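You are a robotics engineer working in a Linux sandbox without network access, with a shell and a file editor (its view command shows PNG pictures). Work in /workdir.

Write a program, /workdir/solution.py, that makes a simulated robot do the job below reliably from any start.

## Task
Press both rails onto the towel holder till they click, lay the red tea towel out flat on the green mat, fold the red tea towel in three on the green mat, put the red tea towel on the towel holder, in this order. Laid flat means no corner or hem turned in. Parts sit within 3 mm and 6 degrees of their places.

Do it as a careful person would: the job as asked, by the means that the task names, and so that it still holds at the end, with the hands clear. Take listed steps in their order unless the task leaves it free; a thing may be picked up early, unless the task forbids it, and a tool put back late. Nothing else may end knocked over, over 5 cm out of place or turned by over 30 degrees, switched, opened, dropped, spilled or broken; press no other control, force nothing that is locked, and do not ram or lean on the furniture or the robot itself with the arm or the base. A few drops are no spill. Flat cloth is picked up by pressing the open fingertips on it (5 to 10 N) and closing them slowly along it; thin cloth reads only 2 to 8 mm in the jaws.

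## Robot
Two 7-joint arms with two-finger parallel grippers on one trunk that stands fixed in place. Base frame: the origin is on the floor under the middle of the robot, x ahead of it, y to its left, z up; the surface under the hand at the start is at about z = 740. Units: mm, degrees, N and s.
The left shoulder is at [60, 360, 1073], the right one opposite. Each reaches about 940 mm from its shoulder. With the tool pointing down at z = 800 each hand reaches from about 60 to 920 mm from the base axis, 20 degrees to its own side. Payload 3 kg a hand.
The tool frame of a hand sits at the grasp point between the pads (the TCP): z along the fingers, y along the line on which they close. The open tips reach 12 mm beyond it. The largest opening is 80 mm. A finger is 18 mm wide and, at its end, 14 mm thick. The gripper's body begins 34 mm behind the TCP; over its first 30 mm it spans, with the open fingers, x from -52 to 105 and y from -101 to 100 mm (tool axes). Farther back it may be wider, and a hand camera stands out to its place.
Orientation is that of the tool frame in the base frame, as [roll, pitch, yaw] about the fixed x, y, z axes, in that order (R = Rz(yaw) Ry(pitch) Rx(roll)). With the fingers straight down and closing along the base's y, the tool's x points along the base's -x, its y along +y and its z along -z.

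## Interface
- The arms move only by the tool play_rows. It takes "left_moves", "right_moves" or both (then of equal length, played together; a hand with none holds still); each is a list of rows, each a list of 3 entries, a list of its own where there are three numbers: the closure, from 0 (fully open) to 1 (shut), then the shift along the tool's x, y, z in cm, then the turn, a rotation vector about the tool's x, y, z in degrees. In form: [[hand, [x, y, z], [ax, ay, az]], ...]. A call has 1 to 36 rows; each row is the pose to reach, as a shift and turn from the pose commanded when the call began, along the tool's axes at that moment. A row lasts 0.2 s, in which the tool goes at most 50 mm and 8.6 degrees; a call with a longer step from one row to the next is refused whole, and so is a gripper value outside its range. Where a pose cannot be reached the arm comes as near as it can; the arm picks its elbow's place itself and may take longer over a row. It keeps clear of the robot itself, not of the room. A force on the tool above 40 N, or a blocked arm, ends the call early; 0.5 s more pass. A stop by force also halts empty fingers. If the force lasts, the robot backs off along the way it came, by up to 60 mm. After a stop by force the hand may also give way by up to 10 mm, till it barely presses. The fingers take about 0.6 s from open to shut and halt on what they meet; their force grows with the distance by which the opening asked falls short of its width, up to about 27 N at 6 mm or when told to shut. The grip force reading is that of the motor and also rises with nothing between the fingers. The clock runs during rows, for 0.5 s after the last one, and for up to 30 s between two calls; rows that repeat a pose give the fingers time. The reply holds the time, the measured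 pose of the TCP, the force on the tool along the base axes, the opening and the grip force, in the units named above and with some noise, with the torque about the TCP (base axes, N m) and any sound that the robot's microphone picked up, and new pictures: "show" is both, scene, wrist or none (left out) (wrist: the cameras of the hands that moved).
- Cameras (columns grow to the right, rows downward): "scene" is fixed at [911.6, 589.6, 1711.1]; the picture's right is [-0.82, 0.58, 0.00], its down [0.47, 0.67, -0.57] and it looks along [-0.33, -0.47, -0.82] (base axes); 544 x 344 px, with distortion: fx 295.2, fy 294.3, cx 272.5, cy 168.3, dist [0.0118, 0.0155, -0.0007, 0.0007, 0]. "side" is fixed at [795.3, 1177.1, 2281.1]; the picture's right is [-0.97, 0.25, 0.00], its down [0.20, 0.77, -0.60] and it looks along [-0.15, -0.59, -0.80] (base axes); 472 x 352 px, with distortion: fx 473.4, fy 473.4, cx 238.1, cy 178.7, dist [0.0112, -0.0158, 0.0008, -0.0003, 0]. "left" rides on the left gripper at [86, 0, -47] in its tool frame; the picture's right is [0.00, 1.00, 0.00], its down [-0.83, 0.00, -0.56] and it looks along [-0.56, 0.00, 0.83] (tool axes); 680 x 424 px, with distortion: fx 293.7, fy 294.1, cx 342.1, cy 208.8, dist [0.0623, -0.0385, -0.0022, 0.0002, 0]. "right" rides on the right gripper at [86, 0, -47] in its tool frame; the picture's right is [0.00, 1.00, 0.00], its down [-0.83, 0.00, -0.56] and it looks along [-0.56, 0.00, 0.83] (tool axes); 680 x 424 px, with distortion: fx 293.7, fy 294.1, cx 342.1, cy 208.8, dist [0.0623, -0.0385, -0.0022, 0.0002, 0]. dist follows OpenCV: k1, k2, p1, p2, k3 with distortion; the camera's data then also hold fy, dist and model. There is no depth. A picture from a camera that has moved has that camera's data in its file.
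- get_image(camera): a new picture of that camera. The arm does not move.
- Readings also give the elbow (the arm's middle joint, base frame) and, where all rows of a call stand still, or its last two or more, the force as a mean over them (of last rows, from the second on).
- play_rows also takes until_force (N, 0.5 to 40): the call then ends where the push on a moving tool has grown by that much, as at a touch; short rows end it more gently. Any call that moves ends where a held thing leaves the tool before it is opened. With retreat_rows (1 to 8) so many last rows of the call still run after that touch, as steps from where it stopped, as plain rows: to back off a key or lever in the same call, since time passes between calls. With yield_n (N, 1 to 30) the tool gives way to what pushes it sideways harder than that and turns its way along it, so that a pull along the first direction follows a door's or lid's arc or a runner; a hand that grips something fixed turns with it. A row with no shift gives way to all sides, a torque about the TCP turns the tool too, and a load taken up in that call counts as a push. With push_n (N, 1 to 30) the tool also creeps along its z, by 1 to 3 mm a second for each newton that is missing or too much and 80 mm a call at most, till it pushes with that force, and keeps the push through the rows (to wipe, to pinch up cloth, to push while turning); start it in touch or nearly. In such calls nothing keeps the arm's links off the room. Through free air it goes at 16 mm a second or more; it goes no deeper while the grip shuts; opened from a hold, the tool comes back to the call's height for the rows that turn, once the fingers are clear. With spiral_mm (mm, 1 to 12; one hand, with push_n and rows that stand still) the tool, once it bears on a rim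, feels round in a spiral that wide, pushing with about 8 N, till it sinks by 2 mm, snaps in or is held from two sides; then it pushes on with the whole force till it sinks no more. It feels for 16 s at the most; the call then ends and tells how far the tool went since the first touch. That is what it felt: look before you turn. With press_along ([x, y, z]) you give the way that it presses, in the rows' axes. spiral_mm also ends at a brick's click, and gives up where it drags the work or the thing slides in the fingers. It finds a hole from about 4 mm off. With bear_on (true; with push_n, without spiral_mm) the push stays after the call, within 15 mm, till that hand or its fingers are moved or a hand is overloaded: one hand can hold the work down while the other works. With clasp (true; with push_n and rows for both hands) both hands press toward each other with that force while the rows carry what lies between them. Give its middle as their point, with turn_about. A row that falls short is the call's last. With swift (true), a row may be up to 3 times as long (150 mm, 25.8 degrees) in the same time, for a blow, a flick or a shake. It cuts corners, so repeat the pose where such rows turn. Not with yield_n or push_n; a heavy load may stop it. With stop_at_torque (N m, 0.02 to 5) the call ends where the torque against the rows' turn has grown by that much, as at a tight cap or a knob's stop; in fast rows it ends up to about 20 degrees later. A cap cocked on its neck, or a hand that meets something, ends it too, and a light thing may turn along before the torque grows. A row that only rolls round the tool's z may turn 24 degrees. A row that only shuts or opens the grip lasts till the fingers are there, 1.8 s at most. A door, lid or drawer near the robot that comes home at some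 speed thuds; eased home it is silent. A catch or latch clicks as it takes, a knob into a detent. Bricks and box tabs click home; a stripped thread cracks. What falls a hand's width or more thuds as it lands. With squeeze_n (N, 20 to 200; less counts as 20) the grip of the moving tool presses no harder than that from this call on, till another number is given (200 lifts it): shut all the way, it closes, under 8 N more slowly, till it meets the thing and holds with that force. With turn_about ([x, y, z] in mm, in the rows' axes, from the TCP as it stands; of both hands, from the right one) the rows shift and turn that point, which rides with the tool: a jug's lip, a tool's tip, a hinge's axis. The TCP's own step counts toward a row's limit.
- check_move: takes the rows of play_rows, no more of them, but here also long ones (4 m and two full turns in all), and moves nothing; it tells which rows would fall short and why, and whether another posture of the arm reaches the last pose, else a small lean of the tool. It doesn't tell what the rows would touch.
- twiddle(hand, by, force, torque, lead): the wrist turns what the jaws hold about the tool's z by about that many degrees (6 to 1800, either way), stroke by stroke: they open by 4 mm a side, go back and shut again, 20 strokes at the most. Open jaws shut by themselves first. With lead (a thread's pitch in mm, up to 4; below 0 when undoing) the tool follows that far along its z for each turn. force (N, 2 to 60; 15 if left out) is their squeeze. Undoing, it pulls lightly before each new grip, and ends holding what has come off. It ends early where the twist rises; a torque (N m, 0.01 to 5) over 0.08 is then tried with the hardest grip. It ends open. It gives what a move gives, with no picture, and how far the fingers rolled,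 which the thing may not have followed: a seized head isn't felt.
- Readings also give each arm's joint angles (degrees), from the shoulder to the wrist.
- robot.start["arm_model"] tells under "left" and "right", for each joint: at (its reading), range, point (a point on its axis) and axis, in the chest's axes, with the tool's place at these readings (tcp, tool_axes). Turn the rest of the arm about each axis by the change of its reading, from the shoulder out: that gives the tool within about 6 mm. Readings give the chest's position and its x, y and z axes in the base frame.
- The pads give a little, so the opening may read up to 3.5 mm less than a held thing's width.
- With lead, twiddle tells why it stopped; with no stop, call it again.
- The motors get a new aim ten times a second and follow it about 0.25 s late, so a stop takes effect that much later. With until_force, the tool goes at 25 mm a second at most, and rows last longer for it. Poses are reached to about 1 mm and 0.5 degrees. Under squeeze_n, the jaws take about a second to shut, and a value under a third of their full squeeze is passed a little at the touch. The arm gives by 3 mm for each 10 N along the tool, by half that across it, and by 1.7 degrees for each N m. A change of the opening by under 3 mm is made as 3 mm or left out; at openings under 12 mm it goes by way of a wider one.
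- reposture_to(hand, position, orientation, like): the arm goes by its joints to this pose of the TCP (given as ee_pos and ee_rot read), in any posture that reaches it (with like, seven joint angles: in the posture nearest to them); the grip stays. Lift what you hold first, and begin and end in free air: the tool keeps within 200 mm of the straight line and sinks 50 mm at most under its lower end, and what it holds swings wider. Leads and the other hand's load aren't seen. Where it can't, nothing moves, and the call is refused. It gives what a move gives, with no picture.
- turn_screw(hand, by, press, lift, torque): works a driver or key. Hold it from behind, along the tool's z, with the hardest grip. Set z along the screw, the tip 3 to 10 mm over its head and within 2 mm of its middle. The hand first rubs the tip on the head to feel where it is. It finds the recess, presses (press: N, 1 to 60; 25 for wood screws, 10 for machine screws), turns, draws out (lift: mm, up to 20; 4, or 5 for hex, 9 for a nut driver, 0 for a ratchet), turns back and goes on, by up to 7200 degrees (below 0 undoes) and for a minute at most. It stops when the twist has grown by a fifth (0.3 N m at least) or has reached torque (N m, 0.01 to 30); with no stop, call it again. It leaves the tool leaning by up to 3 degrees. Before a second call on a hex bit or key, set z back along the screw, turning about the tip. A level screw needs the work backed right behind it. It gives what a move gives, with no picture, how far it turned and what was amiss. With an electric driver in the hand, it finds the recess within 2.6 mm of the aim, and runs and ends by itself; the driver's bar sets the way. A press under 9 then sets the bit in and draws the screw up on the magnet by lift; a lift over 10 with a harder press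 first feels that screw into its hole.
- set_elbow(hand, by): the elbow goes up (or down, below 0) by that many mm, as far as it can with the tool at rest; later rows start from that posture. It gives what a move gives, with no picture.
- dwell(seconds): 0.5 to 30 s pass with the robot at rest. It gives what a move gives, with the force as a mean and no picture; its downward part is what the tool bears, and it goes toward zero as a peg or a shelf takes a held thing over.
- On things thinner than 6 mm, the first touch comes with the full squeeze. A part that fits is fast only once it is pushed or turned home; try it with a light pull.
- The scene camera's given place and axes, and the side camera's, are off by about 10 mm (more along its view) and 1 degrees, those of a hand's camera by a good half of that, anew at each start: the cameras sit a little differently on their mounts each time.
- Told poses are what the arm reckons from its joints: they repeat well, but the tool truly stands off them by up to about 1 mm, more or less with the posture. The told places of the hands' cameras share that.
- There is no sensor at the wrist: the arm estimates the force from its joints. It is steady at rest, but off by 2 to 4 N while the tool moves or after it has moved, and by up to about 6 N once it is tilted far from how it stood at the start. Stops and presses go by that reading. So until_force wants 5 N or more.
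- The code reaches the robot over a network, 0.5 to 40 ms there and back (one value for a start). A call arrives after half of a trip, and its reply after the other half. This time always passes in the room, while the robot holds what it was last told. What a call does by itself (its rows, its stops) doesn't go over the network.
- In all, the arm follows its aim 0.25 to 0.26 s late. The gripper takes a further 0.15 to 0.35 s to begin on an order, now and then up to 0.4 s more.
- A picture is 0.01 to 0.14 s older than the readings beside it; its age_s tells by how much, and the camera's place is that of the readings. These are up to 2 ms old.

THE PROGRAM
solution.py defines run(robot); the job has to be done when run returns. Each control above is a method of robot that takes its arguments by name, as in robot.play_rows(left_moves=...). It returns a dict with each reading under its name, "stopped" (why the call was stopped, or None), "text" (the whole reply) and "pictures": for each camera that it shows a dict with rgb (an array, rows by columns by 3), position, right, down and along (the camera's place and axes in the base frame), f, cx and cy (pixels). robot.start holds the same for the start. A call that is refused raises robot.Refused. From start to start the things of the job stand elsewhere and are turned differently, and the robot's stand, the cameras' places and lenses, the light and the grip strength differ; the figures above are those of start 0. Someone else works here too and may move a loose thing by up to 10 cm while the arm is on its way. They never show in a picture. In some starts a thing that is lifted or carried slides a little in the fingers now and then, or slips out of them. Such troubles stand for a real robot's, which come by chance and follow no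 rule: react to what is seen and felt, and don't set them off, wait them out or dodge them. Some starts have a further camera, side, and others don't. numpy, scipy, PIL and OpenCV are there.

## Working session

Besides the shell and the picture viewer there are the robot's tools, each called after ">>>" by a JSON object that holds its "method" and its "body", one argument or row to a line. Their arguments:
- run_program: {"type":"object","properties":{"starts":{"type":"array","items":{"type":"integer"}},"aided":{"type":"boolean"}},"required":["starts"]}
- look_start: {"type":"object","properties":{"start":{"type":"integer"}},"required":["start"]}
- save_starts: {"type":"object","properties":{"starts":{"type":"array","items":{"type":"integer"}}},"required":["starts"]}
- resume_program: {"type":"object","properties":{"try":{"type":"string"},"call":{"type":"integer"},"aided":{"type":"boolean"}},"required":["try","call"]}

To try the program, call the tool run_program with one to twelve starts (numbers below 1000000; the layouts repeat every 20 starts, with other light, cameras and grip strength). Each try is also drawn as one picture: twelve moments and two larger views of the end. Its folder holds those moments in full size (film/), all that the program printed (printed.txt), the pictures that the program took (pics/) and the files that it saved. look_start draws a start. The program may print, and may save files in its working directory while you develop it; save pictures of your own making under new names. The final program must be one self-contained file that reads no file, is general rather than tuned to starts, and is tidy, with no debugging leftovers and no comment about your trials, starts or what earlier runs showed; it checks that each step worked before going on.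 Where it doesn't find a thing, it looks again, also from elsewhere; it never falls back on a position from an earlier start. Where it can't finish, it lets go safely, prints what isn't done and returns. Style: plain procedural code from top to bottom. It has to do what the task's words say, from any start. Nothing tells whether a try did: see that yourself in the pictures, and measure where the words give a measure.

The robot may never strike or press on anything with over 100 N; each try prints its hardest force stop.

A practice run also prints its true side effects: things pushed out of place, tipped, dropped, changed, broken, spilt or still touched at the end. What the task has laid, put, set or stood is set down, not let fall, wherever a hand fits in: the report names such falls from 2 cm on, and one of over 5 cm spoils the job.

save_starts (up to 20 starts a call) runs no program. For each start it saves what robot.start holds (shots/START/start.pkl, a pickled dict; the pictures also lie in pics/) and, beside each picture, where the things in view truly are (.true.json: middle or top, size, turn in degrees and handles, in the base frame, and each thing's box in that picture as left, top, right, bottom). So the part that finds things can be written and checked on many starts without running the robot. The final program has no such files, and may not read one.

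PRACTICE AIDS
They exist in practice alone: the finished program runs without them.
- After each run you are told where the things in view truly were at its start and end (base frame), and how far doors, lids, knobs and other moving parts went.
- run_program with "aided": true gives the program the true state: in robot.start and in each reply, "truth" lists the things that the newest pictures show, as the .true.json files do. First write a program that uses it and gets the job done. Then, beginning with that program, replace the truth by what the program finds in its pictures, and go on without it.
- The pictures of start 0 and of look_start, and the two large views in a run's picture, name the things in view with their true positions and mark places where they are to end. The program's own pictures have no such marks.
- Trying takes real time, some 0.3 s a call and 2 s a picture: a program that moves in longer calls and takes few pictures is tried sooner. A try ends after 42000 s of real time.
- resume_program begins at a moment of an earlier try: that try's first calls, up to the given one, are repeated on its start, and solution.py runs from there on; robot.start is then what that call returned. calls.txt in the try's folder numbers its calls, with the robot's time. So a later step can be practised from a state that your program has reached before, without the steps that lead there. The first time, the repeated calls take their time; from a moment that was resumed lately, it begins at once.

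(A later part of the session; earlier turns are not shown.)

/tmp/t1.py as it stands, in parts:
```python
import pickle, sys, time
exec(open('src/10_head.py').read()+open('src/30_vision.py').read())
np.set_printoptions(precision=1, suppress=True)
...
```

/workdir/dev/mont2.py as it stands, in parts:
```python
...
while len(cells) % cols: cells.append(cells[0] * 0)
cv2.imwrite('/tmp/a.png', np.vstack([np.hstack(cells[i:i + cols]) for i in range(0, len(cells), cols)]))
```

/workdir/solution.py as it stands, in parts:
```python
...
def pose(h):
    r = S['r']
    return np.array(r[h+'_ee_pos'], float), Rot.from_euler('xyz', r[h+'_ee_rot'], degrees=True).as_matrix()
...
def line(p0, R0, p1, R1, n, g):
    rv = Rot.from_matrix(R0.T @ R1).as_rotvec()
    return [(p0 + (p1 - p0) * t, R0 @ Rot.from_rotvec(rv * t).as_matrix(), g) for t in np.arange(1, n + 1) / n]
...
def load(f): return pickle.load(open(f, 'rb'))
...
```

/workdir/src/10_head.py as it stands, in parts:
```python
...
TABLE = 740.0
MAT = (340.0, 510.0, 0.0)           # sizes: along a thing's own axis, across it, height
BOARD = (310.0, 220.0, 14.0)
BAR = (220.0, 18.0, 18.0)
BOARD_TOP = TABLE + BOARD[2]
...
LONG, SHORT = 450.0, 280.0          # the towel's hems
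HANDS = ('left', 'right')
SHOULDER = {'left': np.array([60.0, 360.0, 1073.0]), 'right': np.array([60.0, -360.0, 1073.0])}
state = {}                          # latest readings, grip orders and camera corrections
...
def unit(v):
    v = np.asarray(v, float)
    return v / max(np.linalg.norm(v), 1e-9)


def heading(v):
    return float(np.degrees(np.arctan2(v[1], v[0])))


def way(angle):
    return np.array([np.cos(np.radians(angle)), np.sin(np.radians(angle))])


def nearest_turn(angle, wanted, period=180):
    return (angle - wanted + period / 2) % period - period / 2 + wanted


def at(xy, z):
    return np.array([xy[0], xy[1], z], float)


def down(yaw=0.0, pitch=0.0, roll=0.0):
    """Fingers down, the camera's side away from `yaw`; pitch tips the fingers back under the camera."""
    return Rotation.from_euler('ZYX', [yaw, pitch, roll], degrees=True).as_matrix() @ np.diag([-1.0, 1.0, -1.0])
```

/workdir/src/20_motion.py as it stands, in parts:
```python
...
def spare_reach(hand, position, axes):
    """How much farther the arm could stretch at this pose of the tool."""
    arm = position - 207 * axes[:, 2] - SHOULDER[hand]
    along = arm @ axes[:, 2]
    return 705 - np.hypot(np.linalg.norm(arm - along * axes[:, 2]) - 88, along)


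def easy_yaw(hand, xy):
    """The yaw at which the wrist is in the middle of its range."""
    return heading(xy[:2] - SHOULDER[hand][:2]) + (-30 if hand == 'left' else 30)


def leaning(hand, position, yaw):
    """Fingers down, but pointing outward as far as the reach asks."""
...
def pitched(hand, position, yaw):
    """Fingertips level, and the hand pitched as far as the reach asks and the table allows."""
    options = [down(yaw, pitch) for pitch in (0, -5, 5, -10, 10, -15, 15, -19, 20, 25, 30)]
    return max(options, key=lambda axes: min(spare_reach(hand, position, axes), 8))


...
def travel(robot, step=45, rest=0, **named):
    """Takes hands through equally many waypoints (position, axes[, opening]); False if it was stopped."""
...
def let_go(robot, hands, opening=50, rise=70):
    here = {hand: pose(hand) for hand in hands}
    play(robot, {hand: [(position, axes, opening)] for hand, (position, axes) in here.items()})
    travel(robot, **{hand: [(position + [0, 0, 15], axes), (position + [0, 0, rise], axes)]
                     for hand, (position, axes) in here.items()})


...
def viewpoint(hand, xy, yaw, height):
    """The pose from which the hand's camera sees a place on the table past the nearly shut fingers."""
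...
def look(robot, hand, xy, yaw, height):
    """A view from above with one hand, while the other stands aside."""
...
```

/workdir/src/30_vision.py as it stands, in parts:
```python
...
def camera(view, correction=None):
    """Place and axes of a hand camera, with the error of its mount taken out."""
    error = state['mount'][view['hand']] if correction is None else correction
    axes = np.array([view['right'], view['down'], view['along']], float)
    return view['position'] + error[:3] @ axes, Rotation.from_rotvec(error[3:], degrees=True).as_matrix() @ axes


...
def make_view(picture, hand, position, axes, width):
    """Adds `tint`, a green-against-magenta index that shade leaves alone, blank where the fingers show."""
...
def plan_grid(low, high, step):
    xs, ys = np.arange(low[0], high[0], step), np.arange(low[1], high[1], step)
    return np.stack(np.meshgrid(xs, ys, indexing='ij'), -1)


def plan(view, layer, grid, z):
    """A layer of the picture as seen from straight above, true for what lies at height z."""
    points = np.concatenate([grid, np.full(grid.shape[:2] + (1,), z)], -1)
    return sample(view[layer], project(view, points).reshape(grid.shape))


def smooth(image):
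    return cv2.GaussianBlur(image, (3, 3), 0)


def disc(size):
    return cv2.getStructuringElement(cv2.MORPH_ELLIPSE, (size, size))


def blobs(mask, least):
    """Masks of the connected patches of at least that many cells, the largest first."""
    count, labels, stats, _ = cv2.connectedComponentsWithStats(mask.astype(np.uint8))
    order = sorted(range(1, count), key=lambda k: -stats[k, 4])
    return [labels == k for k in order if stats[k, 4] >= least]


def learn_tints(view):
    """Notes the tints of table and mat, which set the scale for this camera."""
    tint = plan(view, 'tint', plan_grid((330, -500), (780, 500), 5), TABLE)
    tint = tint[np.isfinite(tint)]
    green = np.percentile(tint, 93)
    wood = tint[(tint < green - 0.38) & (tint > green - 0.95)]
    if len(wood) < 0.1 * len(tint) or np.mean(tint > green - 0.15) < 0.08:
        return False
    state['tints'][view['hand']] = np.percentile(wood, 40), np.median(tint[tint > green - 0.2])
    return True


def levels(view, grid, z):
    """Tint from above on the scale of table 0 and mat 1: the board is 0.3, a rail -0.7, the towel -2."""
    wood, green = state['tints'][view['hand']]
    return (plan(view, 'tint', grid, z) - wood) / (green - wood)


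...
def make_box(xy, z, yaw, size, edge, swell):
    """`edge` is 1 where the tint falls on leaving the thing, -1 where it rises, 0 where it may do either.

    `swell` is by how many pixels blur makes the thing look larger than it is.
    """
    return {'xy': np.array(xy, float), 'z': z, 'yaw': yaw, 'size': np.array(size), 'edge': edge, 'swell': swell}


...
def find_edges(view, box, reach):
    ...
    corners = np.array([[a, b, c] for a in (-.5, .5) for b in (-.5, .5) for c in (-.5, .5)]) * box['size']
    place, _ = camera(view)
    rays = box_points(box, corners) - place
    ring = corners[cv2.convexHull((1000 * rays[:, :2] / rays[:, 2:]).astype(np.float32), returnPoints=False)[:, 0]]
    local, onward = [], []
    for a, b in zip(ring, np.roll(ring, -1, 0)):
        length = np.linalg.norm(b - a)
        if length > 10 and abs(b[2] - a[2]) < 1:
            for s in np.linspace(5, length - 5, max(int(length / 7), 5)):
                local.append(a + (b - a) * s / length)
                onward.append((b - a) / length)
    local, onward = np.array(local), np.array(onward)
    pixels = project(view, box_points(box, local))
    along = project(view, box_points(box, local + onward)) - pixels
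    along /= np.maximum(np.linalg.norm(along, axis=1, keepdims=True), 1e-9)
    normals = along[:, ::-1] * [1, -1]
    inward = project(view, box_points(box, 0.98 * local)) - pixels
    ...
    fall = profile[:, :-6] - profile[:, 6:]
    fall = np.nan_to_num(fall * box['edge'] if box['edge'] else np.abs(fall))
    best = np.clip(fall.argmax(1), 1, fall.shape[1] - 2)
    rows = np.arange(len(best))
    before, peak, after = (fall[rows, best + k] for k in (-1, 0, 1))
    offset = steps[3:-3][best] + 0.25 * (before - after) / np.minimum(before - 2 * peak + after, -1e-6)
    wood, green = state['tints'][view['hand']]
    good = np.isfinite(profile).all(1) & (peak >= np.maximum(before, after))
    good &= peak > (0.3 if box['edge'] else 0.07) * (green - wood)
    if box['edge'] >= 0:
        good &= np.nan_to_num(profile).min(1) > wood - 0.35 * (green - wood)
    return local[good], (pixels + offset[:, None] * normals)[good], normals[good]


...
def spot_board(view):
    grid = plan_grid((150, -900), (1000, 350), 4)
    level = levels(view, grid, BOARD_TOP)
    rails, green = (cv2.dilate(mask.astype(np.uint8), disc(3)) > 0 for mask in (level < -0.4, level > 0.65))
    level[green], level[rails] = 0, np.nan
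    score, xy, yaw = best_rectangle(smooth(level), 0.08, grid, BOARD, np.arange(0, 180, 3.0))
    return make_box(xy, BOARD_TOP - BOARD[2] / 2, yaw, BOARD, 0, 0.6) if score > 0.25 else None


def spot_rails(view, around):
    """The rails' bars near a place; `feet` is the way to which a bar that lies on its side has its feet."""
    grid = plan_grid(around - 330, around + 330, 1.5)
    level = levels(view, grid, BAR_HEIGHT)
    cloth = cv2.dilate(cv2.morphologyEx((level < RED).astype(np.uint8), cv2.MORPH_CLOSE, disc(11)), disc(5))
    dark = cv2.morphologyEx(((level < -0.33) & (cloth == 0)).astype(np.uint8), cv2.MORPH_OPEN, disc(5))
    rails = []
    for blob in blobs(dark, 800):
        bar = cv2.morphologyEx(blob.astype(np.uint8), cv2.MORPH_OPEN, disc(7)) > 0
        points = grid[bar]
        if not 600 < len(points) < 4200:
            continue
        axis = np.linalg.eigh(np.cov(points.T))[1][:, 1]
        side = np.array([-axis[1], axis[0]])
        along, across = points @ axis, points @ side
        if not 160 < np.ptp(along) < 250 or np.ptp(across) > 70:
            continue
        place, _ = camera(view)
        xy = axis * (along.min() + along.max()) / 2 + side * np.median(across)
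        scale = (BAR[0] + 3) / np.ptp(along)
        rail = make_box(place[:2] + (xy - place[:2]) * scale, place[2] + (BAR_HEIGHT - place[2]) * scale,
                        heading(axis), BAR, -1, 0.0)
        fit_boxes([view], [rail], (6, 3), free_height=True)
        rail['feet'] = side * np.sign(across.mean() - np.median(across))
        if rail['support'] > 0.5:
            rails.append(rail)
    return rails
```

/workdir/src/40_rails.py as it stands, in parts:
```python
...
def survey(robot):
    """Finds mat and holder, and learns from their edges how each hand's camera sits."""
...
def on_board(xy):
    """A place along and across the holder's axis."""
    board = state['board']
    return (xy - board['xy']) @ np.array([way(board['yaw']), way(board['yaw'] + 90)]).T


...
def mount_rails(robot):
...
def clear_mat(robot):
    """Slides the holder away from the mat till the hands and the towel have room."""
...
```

```bash
cd /workdir; python3 - <<'E'
p='src/30_vision.py'; s=open(p).read()
a=s.index('def learn_tints'); b=s.index('def levels')
s=s[:a]+'''def learn_tints(view):
    """Notes the tints of table and mat, which set the scale for this camera."""
    tint = plan(view, 'tint', plan_grid((330, -500), (780, 500), 5), TABLE)
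    tint = tint[np.isfinite(tint)]
    green = np.median(tint[tint > np.percentile(tint, 95) - 0.15])
    wood = tint[np.abs(tint - (green - 0.37)) < 0.08]
    if len(wood) < 0.1 * len(tint):
        return False
    state['tints'][view['hand']] = np.median(wood), green
    return True


'''+s[b:]
s=s.replace("the board is 0.3, a rail -0.7, the towel -2","the board is 0.3, a rail -0.6, the towel -2").replace("(level < -0.33) & (cloth","(level < -0.28) & (cloth").replace("(level < -0.4, level > 0.65)","(level < -0.3, level > 0.65)")
s=s.replace("wood - 0.35 * (green - wood)","wood - 0.3 * (green - wood)").replace("(0.3 if box['edge'] else 0.07)","(0.22 if box['edge'] else 0.07)")
open(p,'w').write(s)
p='src/10_head.py'; s=open(p).read()
s=s.replace("HANDS = (","RED = -1.15                         # tint level below which the towel begins\nHANDS = (")
open(p,'w').write(s)
E
cat > src/50_cloth_vision.py <<'E'
# ---------------------------------------------------------------- seeing the towel

def spot_towel(view, z=TABLE + 2):
    """The towel from above: its patch, its rim and the run of its stripes."""
    middle = state['mat']['xy']
    grid = plan_grid(middle + [-212, -660], middle + [480, 640], 1.5)
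    level = levels(view, grid, z)
    red = cv2.morphologyEx((level < RED).astype(np.uint8), cv2.MORPH_OPEN, disc(3))
    patches = blobs(cv2.morphologyEx(red, cv2.MORPH_CLOSE, disc(13)), 2500)
    if not patches:
        return None
    mask = patches[0]
    blue = np.nan_to_num(plan(view, 'logs', grid, z)[..., 2])
    core = cv2.erode(red, disc(5)).astype(np.float32)
    red_blue = cv2.blur(blue * core, (31, 31)) / np.maximum(cv2.blur(core, (31, 31)), 1e-3)
    white = (blue > red_blue + 1.0) & (level < 0.25)
    mask = mask | (white & (cv2.dilate(mask.astype(np.uint8), disc(11)) > 0))
    mask = cv2.morphologyEx(mask.astype(np.uint8), cv2.MORPH_CLOSE, disc(5))
    contour = max(cv2.findContours(mask, cv2.RETR_EXTERNAL, cv2.CHAIN_APPROX_NONE)[0], key=len)
    mask = cv2.fillPoly(np.zeros_like(mask), [contour], 1)
    rim = grid[contour[:, 0, 1], contour[:, 0, 0]]
    run = np.r_[0, np.cumsum(np.linalg.norm(np.diff(rim, axis=0), axis=1))]
    rim = np.stack([np.interp(np.arange(0, run[-1], 2.0), run, rim[:, k]) for k in (0, 1)], 1)
    slope = np.gradient(smooth(np.nan_to_num(level)))
    points = grid[mask > 0]
    return {'grid': grid, 'mask': mask, 'rim': rim, 'points': points, 'xy': points.mean(0),
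            'area': len(points) * 1.5 ** 2, 'level': level,
            'stripes': -(slope[0] + 1j * slope[1]) ** 2 * cv2.erode(mask, disc(7)),
            'cut_off': np.isnan(level[cv2.dilate(mask, disc(7)) > 0]).sum() > 20}


def cells_of(towel, points):
    cells = np.rint((points - towel['grid'][0, 0]) / 1.5).astype(int)
    return (np.clip(cells[..., 0], 0, towel['mask'].shape[0] - 1), np.clip(cells[..., 1], 0, towel['mask'].shape[1] - 1))


def stripe_run(towel, xy, radius):
    """Heading of the stripes round a place, and how well they agree on it (0 to 1)."""
    near = towel['points'][np.linalg.norm(towel['points'] - xy, axis=1) < radius]
    votes = towel['stripes'][cells_of(towel, near)]
    return np.degrees(np.angle(votes.sum())) / 2, abs(votes.sum()) / (np.abs(votes).sum() + 1e-9)


def true_corners(towel):
    """Corners of the rim where one hem runs with the stripes and the other across them."""
    rim = towel['rim']
    back, ahead = np.roll(rim, 18, 0) - rim, np.roll(rim, -18, 0) - rim
    sharpness = np.sum(back * ahead, 1) / (np.linalg.norm(back, axis=1) * np.linalg.norm(ahead, axis=1) + 1e-9)
    corners = []
    for k in np.argsort(-sharpness):
        if sharpness[k] < -0.5:
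            break
        around = np.roll(rim, 26 - k, 0)[:53]
        if sharpness[k] < np.roll(sharpness, 10 - k)[:21].max():
            continue
        middles = [around[:22].mean(0), around[31:].mean(0)]
        sides = [np.linalg.eigh(np.cov(part.T))[1][:, 1] for part in (around[:22], around[31:])]
        sides = [side * np.sign(side @ (middle - rim[k])) for side, middle in zip(sides, middles)]
        if abs(sides[0] @ sides[1]) > 0.5:
            continue
        xy = middles[0] + sides[0] * np.linalg.solve(np.c_[sides[0], -sides[1]], middles[1] - middles[0])[0]
        inside = xy + 28 * (sides[0] + sides[1])
        if not towel['mask'][cells_of(towel, inside)] or np.linalg.norm(xy - rim[k]) > 9:
            continue
        stripes, agreement = stripe_run(towel, inside, 30)
        long, short = sorted(sides, key=lambda side: -abs(side @ way(stripes)))
        misfit = abs(nearest_turn(heading(long) - stripes, 0)) + abs(nearest_turn(heading(short) - stripes - 90, 0))
        if misfit < 30 and agreement > 0.55:
            inward = way(heading(long) + 90)
            corners.append({'xy': xy, 'long': long, 'inward': inward * np.sign(inward @ short), 'misfit': misfit})
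    return corners


def outline_box(towel):
    """Middle, length, width and heading of the smallest rectangle round the towel."""
    middle, size, angle = cv2.minAreaRect(towel['rim'].astype(np.float32))
    return np.array(middle), max(size), min(size), angle + 90 * (size[1] > size[0])


def off_mat(towel):
    """By how much the towel stands out over the mat's edge."""
    mat = state['mat']
    local = (towel['rim'] - mat['xy']) @ np.array([way(mat['yaw']), way(mat['yaw'] + 90)]).T
    return (np.abs(local) - mat['size'][:2] / 2).max()


def lies_flat(towel):
    _, length, breadth, _ = outline_box(towel)
    return (len(true_corners(towel)) == 4 and towel['area'] > 0.945 * LONG * SHORT
            and towel['area'] > 0.92 * length * breadth and off_mat(towel) < 2)


def lies_folded(towel):
    _, length, breadth, _ = outline_box(towel)
    return (SHORT - 22 < length < SHORT + 22 and LONG / 3 - 18 < breadth < LONG / 3 + 25
            and towel['area'] > 0.85 * length * breadth)


def look_at_towel(robot, xy, hand='left', yaw=0, z=TABLE + 2):
    """The whole towel, seen from above its middle; it is sought all over the table if need be."""
    elsewhere = [state['mat']['xy'] + [0, y] for y in (0, 330, -330)]
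    towel = None
    for _ in range(5):
        towel = spot_towel(look(robot, hand, xy, yaw, 470), z)
        if towel and np.linalg.norm(towel['xy'] - xy) < (45 if towel['cut_off'] else 110):
            break
        if not towel and not elsewhere:
            break
        xy = towel['xy'] if towel else elsewhere.pop(0)
        hand = 'left' if xy[1] > -130 else 'right'
    return towel


def clear_of_holder(xy, yaw):
    """Whether a hand that pinches there keeps its fingers off the board and its body off the rails."""
    board = state['board']
    local = (np.reshape(xy, (-1, 2)) - board['xy']) @ np.array([way(board['yaw']), way(board['yaw'] + 90)]).T
    clear = np.all(np.abs(local) < [105, 45], 1) | np.any(np.abs(local) > np.array(BOARD[:2]) / 2 + 48, 1)
    for rail in state['rails']:
        for along in np.linspace(-BAR[0] / 2, BAR[0] / 2, 9):
            offset = rail['xy'] + along * way(rail['yaw']) - np.reshape(xy, (-1, 2))
            clear &= (np.abs(offset @ way(yaw) + 26) > 90) | (np.abs(offset @ way(yaw + 90)) > 113)
    return clear


def pinch_spot(towel, hand, wanted, yaw, freedom, turn_cost):
    """The place and yaw nearest to the wanted ones at which both open fingertips land on cloth."""
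    near = towel['points'][np.linalg.norm(towel['points'] - wanted, axis=1) < 130][::3]
    best = None
    for turn in np.arange(-freedom, freedom + 1, 15):
        tips = np.array([a * way(yaw + turn) + b * way(yaw + turn + 90) for a in (-7, 7) for b in (-37, -31, 0, 31, 37)])
        fits = towel['mask'][cells_of(towel, near[:, None] + tips)].all(1) & clear_of_holder(near, yaw + turn)
        costs = np.where(fits, np.linalg.norm(near - wanted, axis=1) + turn_cost * abs(turn), np.inf)
        if fits.any() and (best is None or costs.min() < best[0]):
            best = costs.min(), near[costs.argmin()], yaw + turn
    if best and spare_reach(hand, at(best[1], TABLE + 14), pitched(hand, at(best[1], TABLE + 14), best[2])) > -8:
        return best[1:]
    return None


def hem_grips(towel, last_held):
    """Two pinches that span one long hem, and the way along x to lay it down; None if no hem shows."""
    corners, choices = true_corners(towel), []
    for corner in corners:
        along = (towel['points'] - corner['xy']) @ corner['long']
        aside = np.abs((towel['points'] - corner['xy']) @ corner['inward'])
        end = towel['points'][np.argmax(np.where(along < LONG + 15, along - 0.8 * aside, -np.inf))]
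        span = np.linalg.norm(end - corner['xy'])
        run = unit(end - corner['xy'])
        if not 330 < span < LONG + 25 or run @ corner['long'] < 0.9:
            continue
        mates = [other for other in corners if np.linalg.norm(other['xy'] - end) < 40 and other['long'] @ run < -0.8]
        inward = way(heading(run) + 90) * np.sign(way(heading(run) + 90) @ corner['inward'])
        ends = [corner, mates[0] if mates else {'xy': end, 'long': -run, 'inward': inward}]
        ends.sort(key=lambda item: -item['xy'][1])
        hem_yaw = heading(ends[0]['xy'] - ends[1]['xy']) - 90
        grips = {hand: pinch_spot(towel, hand, item['xy'] + 42 * item['long'] + 10 * item['inward'],
                                  nearest_turn(heading(item['long']) + 90, hem_yaw), 30, 0.6)
                 for hand, item in zip(HANDS, ends)}
        if not all(grips.values()) or np.linalg.norm(grips['left'][0] - grips['right'][0]) < 280:
            continue
        middle = (ends[0]['xy'] + ends[1]['xy']) / 2
        clean = bool(mates) and mates[0]['inward'] @ inward > 0.7
        merit = min(span, LONG - 15) + 50 * clean - corner['misfit']
        merit += 0 if last_held is None else 0.3 * min(np.linalg.norm(middle - last_held), SHORT)
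        choices.append((merit, {'grips': grips, 'ends': ends, 'clean': clean, 'onward': -np.sign(inward @ way(hem_yaw))}))
    return max(choices, key=lambda choice: choice[0])[1] if choices else None


E
cat > src/60_cloth.py <<'E'
# ---------------------------------------------------------------- handling the towel

def holds_cloth(hand):
    return gap(hand) > 1.0 and state['opening'][hand] == 0


def surface(xy):
    return BOARD_TOP if np.all(np.abs(on_board(xy)) < np.array(BOARD[:2]) / 2) else TABLE


def pinch(robot, spots, slides=None, opening=60):
    """Presses the open fingertips on the cloth at (xy, yaw), slides them if asked, and shuts them along it."""
    above, routes = {}, {}
    for hand, (xy, yaw) in spots.items():
        touch = at(xy, surface(xy) + 15)
        axes = pitched(hand, touch, yaw)
        touch[:2] -= 12 * axes[:2, 2]
        above[hand] = touch + [0, 0, 95], axes, opening
        routes[hand] = [(touch + [0, 0, 24], axes), (touch + [0, 0, 8], axes), (touch, axes)]
    go(robot, **above)
    travel(robot, **routes)
    rows = {}
    for hand in spots:
        position, axes = pose(hand)
        slide = at(slides[hand], 0) if slides else np.zeros(3)
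        rows[hand] = [(position + s * slide, axes, width) for s, width in
                      ((0, opening), (0, opening), (0.5, opening), (1, opening), (1, 0), (1, 0))]
    play(robot, rows, push_n=8)
    travel(robot, rest=1, **{hand: [(pose(hand)[0] + [0, 0, 12], pose(hand)[1])] for hand in spots})
    return all(holds_cloth(hand) for hand in spots)


def smooth_out(robot, slides, opening=62):
    """Opens the pinches with the fingertips pressed on the cloth, so that they draw the pleats out again."""
    rows = {}
    for hand, slide in slides.items():
        position, axes = pose(hand)
        rows[hand] = [(position + s * at(slide, 0), axes, s * opening) for s in (0, 0, 0.25, 0.5, 0.75, 1, 1, 1)]
    play(robot, rows, push_n=5)
    travel(robot, **{hand: [(pose(hand)[0] + [0, 0, 15], pose(hand)[1]), (pose(hand)[0] + [0, 0, 80], pose(hand)[1])]
                     for hand in slides})


def put_down(robot):
    """Lowers to the table whatever cloth is still held, clear of the holder, and opens both hands."""
    for hand in HANDS:
        position, axes = pose(hand)
        if holds_cloth(hand) and position[2] > TABLE + 45:
            xy = np.array([position[0], max(position[1], state['mat']['xy'][1] - 130)])
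            low = at(xy, TABLE + 35)
            travel(robot, **{hand: [(at(xy, position[2]), axes),
                                    (low, pitched(hand, low, heading(-axes[:2, 0])))]})
        if state['opening'][hand] == 0:
            let_go(robot, [hand], 60)


def grip_tip(robot, hand, towel, toward):
    """Pinches the part of the towel that stands out farthest that way."""
    for attempt in range(3):
        tip = towel['points'][np.argmax(towel['points'] @ toward)]
        inward = unit(towel['points'][np.linalg.norm(towel['points'] - tip, axis=1) < 60].mean(0) - tip)
        spot = pinch_spot(towel, hand, tip + (10 + 25 * attempt) * inward, easy_yaw(hand, tip) / 2, 75, 0.08)
        if spot and pinch(robot, {hand: spot}, opening=60 + 6 * attempt):
            return True
        if spot:
            let_go(robot, [hand], 60)
        go(robot, **{hand: viewpoint(hand, tip + 60 * inward, 0, 400)})
        towel = spot_towel(photo(robot, hand))
        if not towel:
            break
    return False


def hang_and_trail(robot, hand):
    """Lets the towel hang from one hand, then lays it in a band along the mat; returns where the band begins."""
    middle = state['mat']['xy']
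    side = 1 if hand == 'left' else -1
    begin = np.array([min(middle[0] - 40, 540), middle[1] / 2 - 50 if hand == 'left' else 170])
    position, axes = pose(hand)
    high, low = at(begin, 1275), at(begin + [0, side * (510 if hand == 'left' else 290)], 785)
    lifted = at(position, 1050) + 0.3 * at(begin - position[:2], 0)
    if not travel(robot, rest=3, **{hand: [(position + [0, 0, 60], axes), (lifted, leaning(hand, lifted, 0)),
                                           (high, leaning(hand, high, 0))]}) or not holds_cloth(hand):
        return None
    travel(robot, **{hand: [(low, down(0))]})
    return begin if holds_cloth(hand) else None


def side_by_side(middle, z, half, yaw, turns, level=False):
    """Poses of both hands either side of a place, each turned by its own angle from `yaw`."""
    poses = []
    for hand, side in zip(HANDS, (1, -1)):
        position = at(middle + side * half * way(yaw + 90), z)
        poses.append((position, (pitched if level else leaning)(hand, position, yaw + turns[hand])))
    return poses


def hang_and_lay(robot, half, turns, y, onward, hem_x, top=1062):
    """Lifts what both hands hold till it hangs free, and lays it by drawing it along x; False if it slipped."""
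    left, right = pose('left')[0], pose('right')[0]
    middle, yaw = (left + right)[:2] / 2, heading(left - right) - 90
    now = np.linalg.norm((left - right)[:2]) / 2
    begin = np.array([hem_x - onward * 318, y])
    route = [side_by_side(middle + s * (begin - middle), z, now + t * (half - now), yaw * (1 - r), turns)
             for s, z, t, r in ((0.1, 840, 0, 0.1), (0.45, 960, 0, 0.5), (0.85, top + 15, 0.3, 1), (1, top, 1, 1))]
    travel(robot, step=40, rest=3, **dict(zip(HANDS, zip(*route))))
    if not all(holds_cloth(hand) for hand in HANDS):
        return False
    route = [side_by_side(np.array([hem_x - onward * back, y]), z, half, 0, turns, level=True)
             for back, z in ((40, 777), (0, 758))]
    travel(robot, step=35, **dict(zip(HANDS, zip(*route))))
    return all(holds_cloth(hand) for hand in HANDS)


def shake_out(robot, towel, attempt):
    """Hangs the towel by one tip after another, then lays it stretched between the last two."""
    middle = state['mat']['xy']
    hand = 'left' if towel['xy'][1] > middle[1] - 120 else 'right'
    outward = towel['rim'] - towel['xy']
    bias = way(90 + 130 * attempt) if hand == 'left' else way(90)
    if not grip_tip(robot, hand, towel, unit(outward[np.argmax(np.linalg.norm(outward, axis=1) + 0.3 * outward @ bias)])):
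        return
    begin = hang_and_trail(robot, hand)
    put_down(robot)
    if begin is None or hand == 'right':
        return
    towel = look_at_towel(robot, begin + [0, 230])
    if not towel or not grip_tip(robot, 'left', towel, np.array([0, -1.0])):
        return
    begin = hang_and_trail(robot, 'left')
    if begin is None:
        return
    go(robot, right=viewpoint('right', begin + [0, 90], 0, 400))
    towel = spot_towel(photo(robot, 'right'))
    if not towel or not grip_tip(robot, 'right', towel, np.array([0, -1.0])):
        return
    left, right = pose('left'), pose('right')
    half = min(np.linalg.norm(left[0] - right[0]) / 2, 225)
    yaw = heading(left[0] - right[0]) - 90
    turns = {'left': 0, 'right': heading(-right[1][:2, 0]) - yaw}
    hang_and_lay(robot, half, turns, middle[1] + 80, -1, middle[0] - 130)


def lay_by_hem(robot, hem):
    """Takes a long hem near both ends, and lays the towel on the mat from it; returns where that hem lies."""
    grips, middle = hem['grips'], state['mat']['xy']
    span = grips['left'][0] - grips['right'][0]
    slides = {hand: 28 * way(yaw + 90) * -side for (hand, (_, yaw)), side in zip(grips.items(), (1, -1))}
    if not pinch(robot, grips, slides):
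        return None
    half = np.linalg.norm(span) / 2 - 28
    if hem['clean']:
        margins = [(grips[hand][0] - end['xy']) @ end['long'] for hand, end in zip(HANDS, hem['ends'])]
        half = max(half, (LONG - sum(margins)) / 2 - 34)
    place = middle + [hem['onward'] * (SHORT / 2 - 10), 12 if hem['clean'] else 50]
    if not hang_and_lay(robot, half, {hand: 0 for hand in HANDS}, place[1], hem['onward'], place[0]):
        return None
    smooth_out(robot, {'left': (0, 30), 'right': (0, -30)})
    return place


def spread_towel(robot):
    """Works the towel till it lies flat on the mat; returns how it lies then."""
    xy, last_held, shakes, hems = state['mat']['xy'] + [-30, 300], None, 0, 0
    for _ in range(12):
        towel = look_at_towel(robot, xy)
        if not towel or lies_flat(towel):
            return towel
        hem = hem_grips(towel, last_held) if hems < 4 else None
        if hem:
            last_held, hems = lay_by_hem(robot, hem), hems + 1
        else:
            shake_out(robot, towel, shakes)
            last_held, shakes, hems = None, shakes + 1, 0
        put_down(robot)
        xy = state['mat']['xy'] + [0, 40]
    return None


def fold_plan(towel):
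    """For each hand the pinch at a third of a long hem and the hem's far end, chosen for the easiest reach."""
    corners = [corner['xy'] for corner in true_corners(towel)]
    corners.sort(key=lambda xy: xy[0])
    hems = [sorted(corners[:2], key=lambda xy: xy[1]), sorted(corners[2:], key=lambda xy: xy[1])]
    across = unit(sum(hems[1]) - sum(hems[0]))
    plans = []
    for order in (1, -1):
        for hands in (HANDS, HANDS[::-1]):
            ways = {hand: [xy + inward * 11 * across for xy in hem[::order]]
                    for hand, hem, inward in zip(hands, hems, (1, -1))}
            ways = {hand: ((2 * first + last) / 3, last) for hand, (first, last) in ways.items()}
            spare = min(spare_reach(hand, at(xy, z), down(0, -12))
                        for hand, places in ways.items() for xy in places for z in (TABLE + 14, TABLE + 90))
            clear = all(clear_of_holder(places[1] + 25 * unit(places[1] - places[0]), 0)[0] for places in ways.values())
            plans.append((min(spare, 25) + 100 * clear + 3 * order, ways))
    return max(plans, key=lambda item: item[0])[1]


def fold_towel(robot, towel):
    """Lifts the towel along the line at a third of its length, and swings that line over onto the far hem."""
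    ways = fold_plan(towel)
    onward = unit(sum(last - first for first, last in ways.values()))
    yaw = nearest_turn(heading(onward) + 90, 0)
    if not pinch(robot, {hand: (first, yaw) for hand, (first, _) in ways.items()}, {hand: 28 * onward for hand in ways}):
        return False
    routes = {}
    for hand, (first, last) in ways.items():
        hinge, radius = (first + last) / 2, np.linalg.norm(last - first) / 2 - 28
        places = [at(hinge - onward * radius * way(angle)[0] * stretch, TABLE + 14 + radius * way(angle)[1] * stretch)
                  for angle, stretch in ((25, 1), (45, 1), (68, 1), (90, 1), (112, 0.97), (135, 0.95), (157, 0.95))]
        places.append(at(hinge + onward * (radius - 5), TABLE + 23))
        routes[hand] = [(place, pitched(hand, place, yaw)) for place in places]
    travel(robot, step=26, **routes)
    if not all(holds_cloth(hand) for hand in HANDS):
        return False
    here = {hand: pose(hand) for hand in HANDS}
    play(robot, {hand: [(position + at(onward * shift, rise), axes, 30) for shift, rise in
                        ((0, 0), (15, 1), (30, 2), (45, 3), (55, 20), (55, 60))]
                 for hand, (position, axes) in here.items()})
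    return True


E
cat > src/90_run.py <<'E'
def run(robot):
    state.update(readings=robot.start, opening={hand: 80 for hand in HANDS}, clicks=0, tints={},
                 mount={hand: np.zeros(6) for hand in HANDS})
    if not survey(robot):
        return print('no survey')
    if not mount_rails(robot):
        return print('rails failed')
    home = dict(state['board'])
    if not clear_mat(robot):
        return print('slide failed')
    towel = spread_towel(robot)
    if not towel:
        return print('not flat')
    if not fold_towel(robot, towel):
        put_down(robot)
        return print('fold failed')
    towel = look_at_towel(robot, state['mat']['xy'])
    print('folded', lies_folded(towel), np.round(outline_box(towel)[1:]))
E
cat > dev/hooks.py <<'E'


# ======== development hooks (not part of the final program)
import pickle as _pk, time as _tm, functools as _ft, traceback as _tb
_D = {'n': 0, 'depth': 0, 't0': _tm.time()}
def _fmt(x, d=0):
    if isinstance(x, np.ndarray): return str(np.round(x, 1).tolist()) if x.size < 8 else '<a>'
    if isinstance(x, (float, np.floating)): return '%.1f' % x
    if isinstance(x, dict): return '{' + ' '.join('%s:%s' % (k, _fmt(v, d + 1)) for k, v in x.items() if k not in ('grid', 'mask', 'rim', 'points', 'level', 'stripes', 'size', 'edge', 'swell', 'ends')) + '}'
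    if isinstance(x, (list, tuple)): return '(' + ' '.join(_fmt(v, d + 1) for v in x) + ')'
    return str(x) if isinstance(x, (str, int, bool, np.bool_, type(None), np.integer)) else ''
def _log(*a):
    with open('log.txt', 'a') as f: f.write('%6.1f %4d ' % (state.get('readings', {}).get('time_s', 0), _tm.time() - _D['t0']) + '  ' * _D['depth'] + ' '.join(map(str, a)) + '\n')
def _trace(name):
    fn = globals()[name]
    @_ft.wraps(fn)
    def w(*a, **k):
        _log('>', name, _fmt(a[1:])[:170]); _D['depth'] += 1
        try: r = fn(*a, **k)
        finally: _D['depth'] -= 1
        _log('<', name, _fmt(r)[:260], 'w', gap('left'), gap('right')); return r
    globals()[name] = w
for _n in TRACE:
    if _n in globals(): _trace(_n)
_play = play
def play(robot, rows, **o):
    r = _play(robot, rows, **o); R = state['readings']; _D['calls'] = _D.get('calls', 0) + 1
    odd = [l[:150] for l in R['text'].splitlines() if l.startswith('heard') or 'short' in l or 'reach' in l]
    miss = max(np.linalg.norm(pose(h)[0] - p[-1][0]) for h, p in rows.items())
    if odd or R['stopped'] or miss > 5 or 'push_n' in o:
        _log('! call', _D['calls'], o, *['%s %s F%s w%s' % (h[0], _fmt(pose(h)[0]), _fmt(np.array(R[h + '_contact_force'])), gap(h)) for h in rows], 'miss %.0f' % miss, (R['stopped'] or '')[:90], odd)
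    return r
def photo(robot, hand):
    r = robot.get_image(camera=hand); pic = r['pictures'][hand]; _D['n'] += 1; _D['calls'] = _D.get('calls', 0) + 1
    keep = {k: v for k, v in state.items() if k != 'readings'}
    _pk.dump(dict(pic=pic, hand=hand, pose=pose(hand), gap=gap(hand), truth=r.get('truth'), state=keep), open('v%02d.pkl' % _D['n'], 'wb'))
    T = [t for t in r.get('truth') or [] if t['name'] == 'red tea towel']
    _log('photo', 'v%02d' % _D['n'], hand, 'call', _D['calls'], *([T[0].get('lies_open'), np.array(T[0].get('own_corners', [])).astype(int).tolist()] if T else []))
    return make_view(pic, hand, *pose(hand), gap(hand))
_run = run
def run(robot):
    try: _run(robot)
    except Exception: _log(_tb.format_exc()); print(_tb.format_exc()[-400:])
E
cat > build.sh <<'E'
#!/bin/bash
# build.sh [dev [run-file]]
cd /workdir
if [ "$1" = dev ]; then
  { cat src/[1-8]*.py; cat ${2:-src/90_run.py}; echo "TRACE = 'survey look_at_holder take_bar set_down press_home mount_rail press_over_feet stand_up slide_holder look_at_towel hem_grips pinch smooth_out grip_tip hang_and_trail hang_and_lay shake_out lay_by_hem fold_towel lies_flat lies_folded carry_stack'.split()"; cat dev/hooks.py; } > solution.py
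else cat src/[1-9]*.py > solution.py; fi
python3 -m py_compile solution.py && wc -l solution.py
E
chmod +x build.sh; ./build.sh dev
cat > /tmp/t5.py <<'E'
import glob
exec(open('/tmp/t1.py').read().split('for s in')[0].replace("+open('src/30_vision.py').read()","+''.join(open(f).read() for f in sorted(glob.glob('src/[2-6]*.py')))"))
def VV(f,h):
    d=pickle.load(open(f,'rb')); st=d['state']
    v=make_view(d['pic'],h,np.array(st[h+'_ee_pos']),Rotation.from_euler('xyz',st[h+'_ee_rot'],degrees=True).as_matrix(),st[h+'_width']); v['truth']=d['truth']; return v
ims=[]
for f,h in [('runs/011_start7/c.pkl','left'),('runs/011_start7/g.pkl','right'),('runs/005_start7/e.pkl','left'),('runs/006_start7/h.pkl','left'),('runs/005_start7/a.pkl','left'),('runs/005_start7/c0.pkl','left')]:
    state.update(mount={h:np.zeros(6) for h in HANDS},tints={},mat=make_box((570,45),740,0,MAT,1,0),board=make_box((570,-500),747,0,BOARD,0,0),rails=[])
    learn_tints(VV('runs/011_start7/g.pkl','right') if h=='right' else VV('runs/006_start7/h.pkl','left'))
    v=VV(f,h); t0=time.time(); tw=spot_towel(v); cs=true_corners(tw); hem=hem_grips(tw,None); print(f,state['tints'],round(tw['area']/450/280,3),tw['cut_off'],[(c['xy'],round(c['misfit'])) for c in cs],hem and (hem['grips'],hem['clean'],hem['onward']),round(time.time()-t0,2))
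    v['rgbf']=v['rgb'].astype(np.float32); im=np.nan_to_num(plan(v,'rgbf',tw['grid'],742))[...,::-1].astype(np.uint8).copy()
    px=lambda p: tuple(int(a) for a in cells_of(tw,np.array(p))[::-1])
    for p in tw['rim']: im[px(p)[::-1]]=(0,255,255)
    for c in cs: cv2.circle(im,px(c['xy']),4,(255,0,0),1); cv2.line(im,px(c['xy']),px(c['xy']+40*c['long']),(255,0,0),2)
    if hem:
        for xy,yaw in hem['grips'].values(): cv2.line(im,px(xy-35*way(yaw+90)),px(xy+35*way(yaw+90)),(0,255,0),2)
    ims.append(im[:330,250:800])
cv2.imwrite('/tmp/a.png',np.vstack([np.hstack(ims[i:i+3]) for i in (0,3)]))
E
python3 /tmp/t5.py
```

```text
1115 solution.py
runs/011_start7/c.pkl {'left': (np.float32(0.13445397), np.float32(0.5198202))} 0.908 True [(array([448. , 290.1]), 4), (array([722. , 285.4]), 0)] ({'left': (array([710.5, 244.5]), np.float64(-2.8047382735015702)), 'right': (array([ 653.5, -102. ]), np.float64(-8.448103213159868))}, False, np.float64(1.0)) 0.17
runs/011_start7/g.pkl {'right': (np.float32(0.16376668), np.float32(0.53490806))} 0.541 True [(array([434.9, 224.6]), 3), (array([658.8, -27.8]), 8), (array([690.4, 311.1]), 13), (array([783.9, 170.2]), 27)] None 0.15
runs/005_start7/e.pkl {'left': (np.float32(0.13445397), np.float32(0.5198202))} 0.571 True [(array([612.4,  92.3]), 7), (array([626.4, 304.2]), 2)] ({'left': (array([404.5, 390. ]), np.float64(34.90536140649394)), 'right': (array([578.5, 117. ]), np.float64(39.87595482211984))}, False, np.float64(1.0)) 0.13
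runs/006_start7/h.pkl {'left': (np.float32(0.13445397), np.float32(0.5198202))} 0.812 False [(array([645.3, -64. ]), 8), (array([689.5, 389.6]), 2), (array([446. , 378.6]), 23)] ({'left': (array([679. , 346.5]), np.float64(0.0)), 'right': (array([647.5, -21. ]), np.float64(-14.399516897994701))}, np.True_, np.float64(1.0)) 0.13
runs/005_start7/a.pkl {'left': (np.float32(0.13445397), np.float32(0.5198202))} 0.211 False [(array([467.7, 471.8]), 15), (array([582.1, 348.1]), 23)] None 0.08
runs/005_start7/c0.pkl {'left': (np.float32(0.13445397), np.float32(0.5198202))} 0.22 True [(array([603.8, -86.3]), 27)] None 0.09
```

View /tmp/a.png

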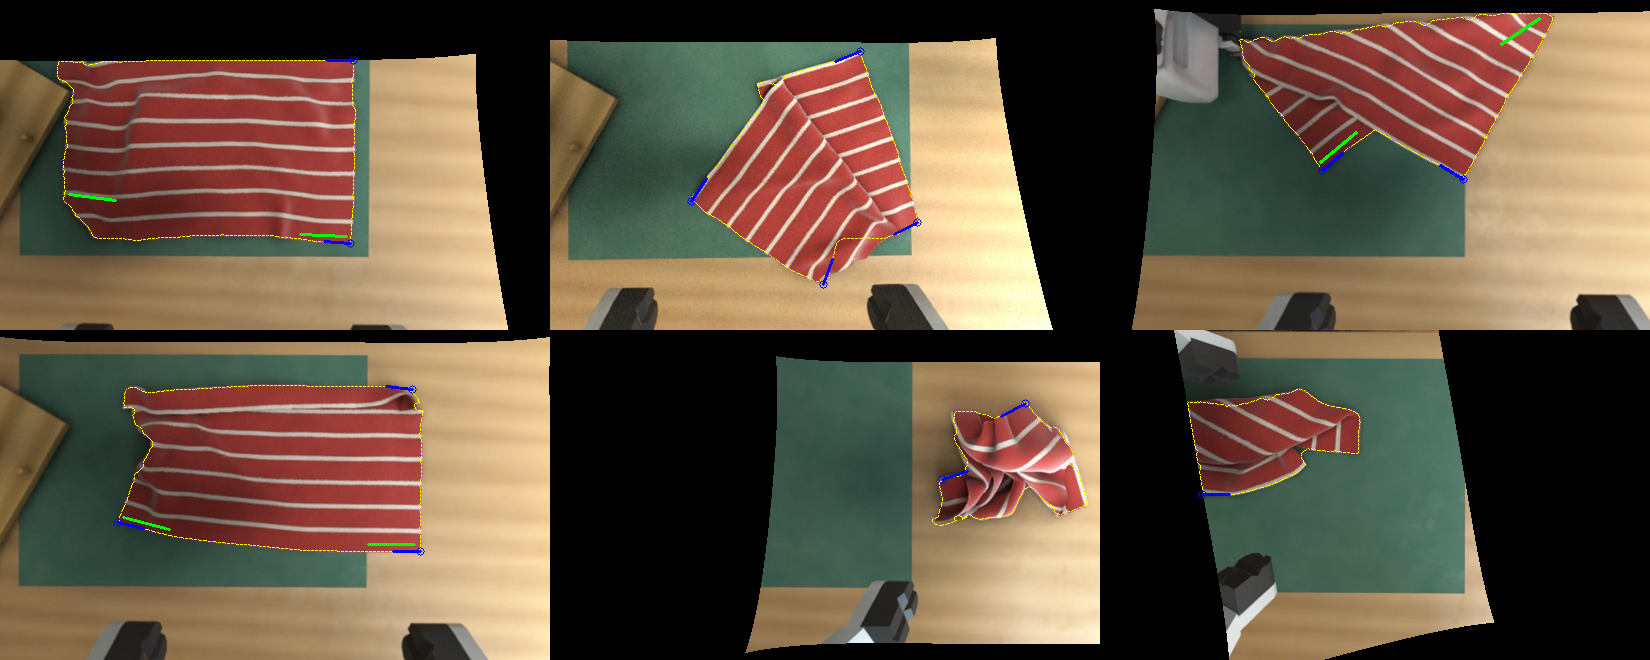

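```bash
cd /workdir; python3 - <<'E'
p='src/50_cloth_vision.py'; s=open(p).read()
s=s.replace("""        end = towel['points'][np.argmax(np.where(along < LONG + 15, along - 0.8 * aside, -np.inf))]
""","""        reach = along - 0.5 * aside - 1.2 * np.maximum(aside - 0.06 * along, 0)
        end = towel['points'][np.argmax(np.where(along < LONG + 15, reach, -np.inf))]
""")
s=s.replace("""        stripes, agreement = stripe_run""","""        beyond = xy + np.array([20 * sides[0] - 6 * sides[1], 20 * sides[1] - 6 * sides[0]])
        if np.isnan(towel['level'][cells_of(towel, beyond)]).any():
            continue
        stripes, agreement = stripe_run""")
open(p,'w').write(s)
E
./build.sh dev
```

```text
1119 solution.py
```

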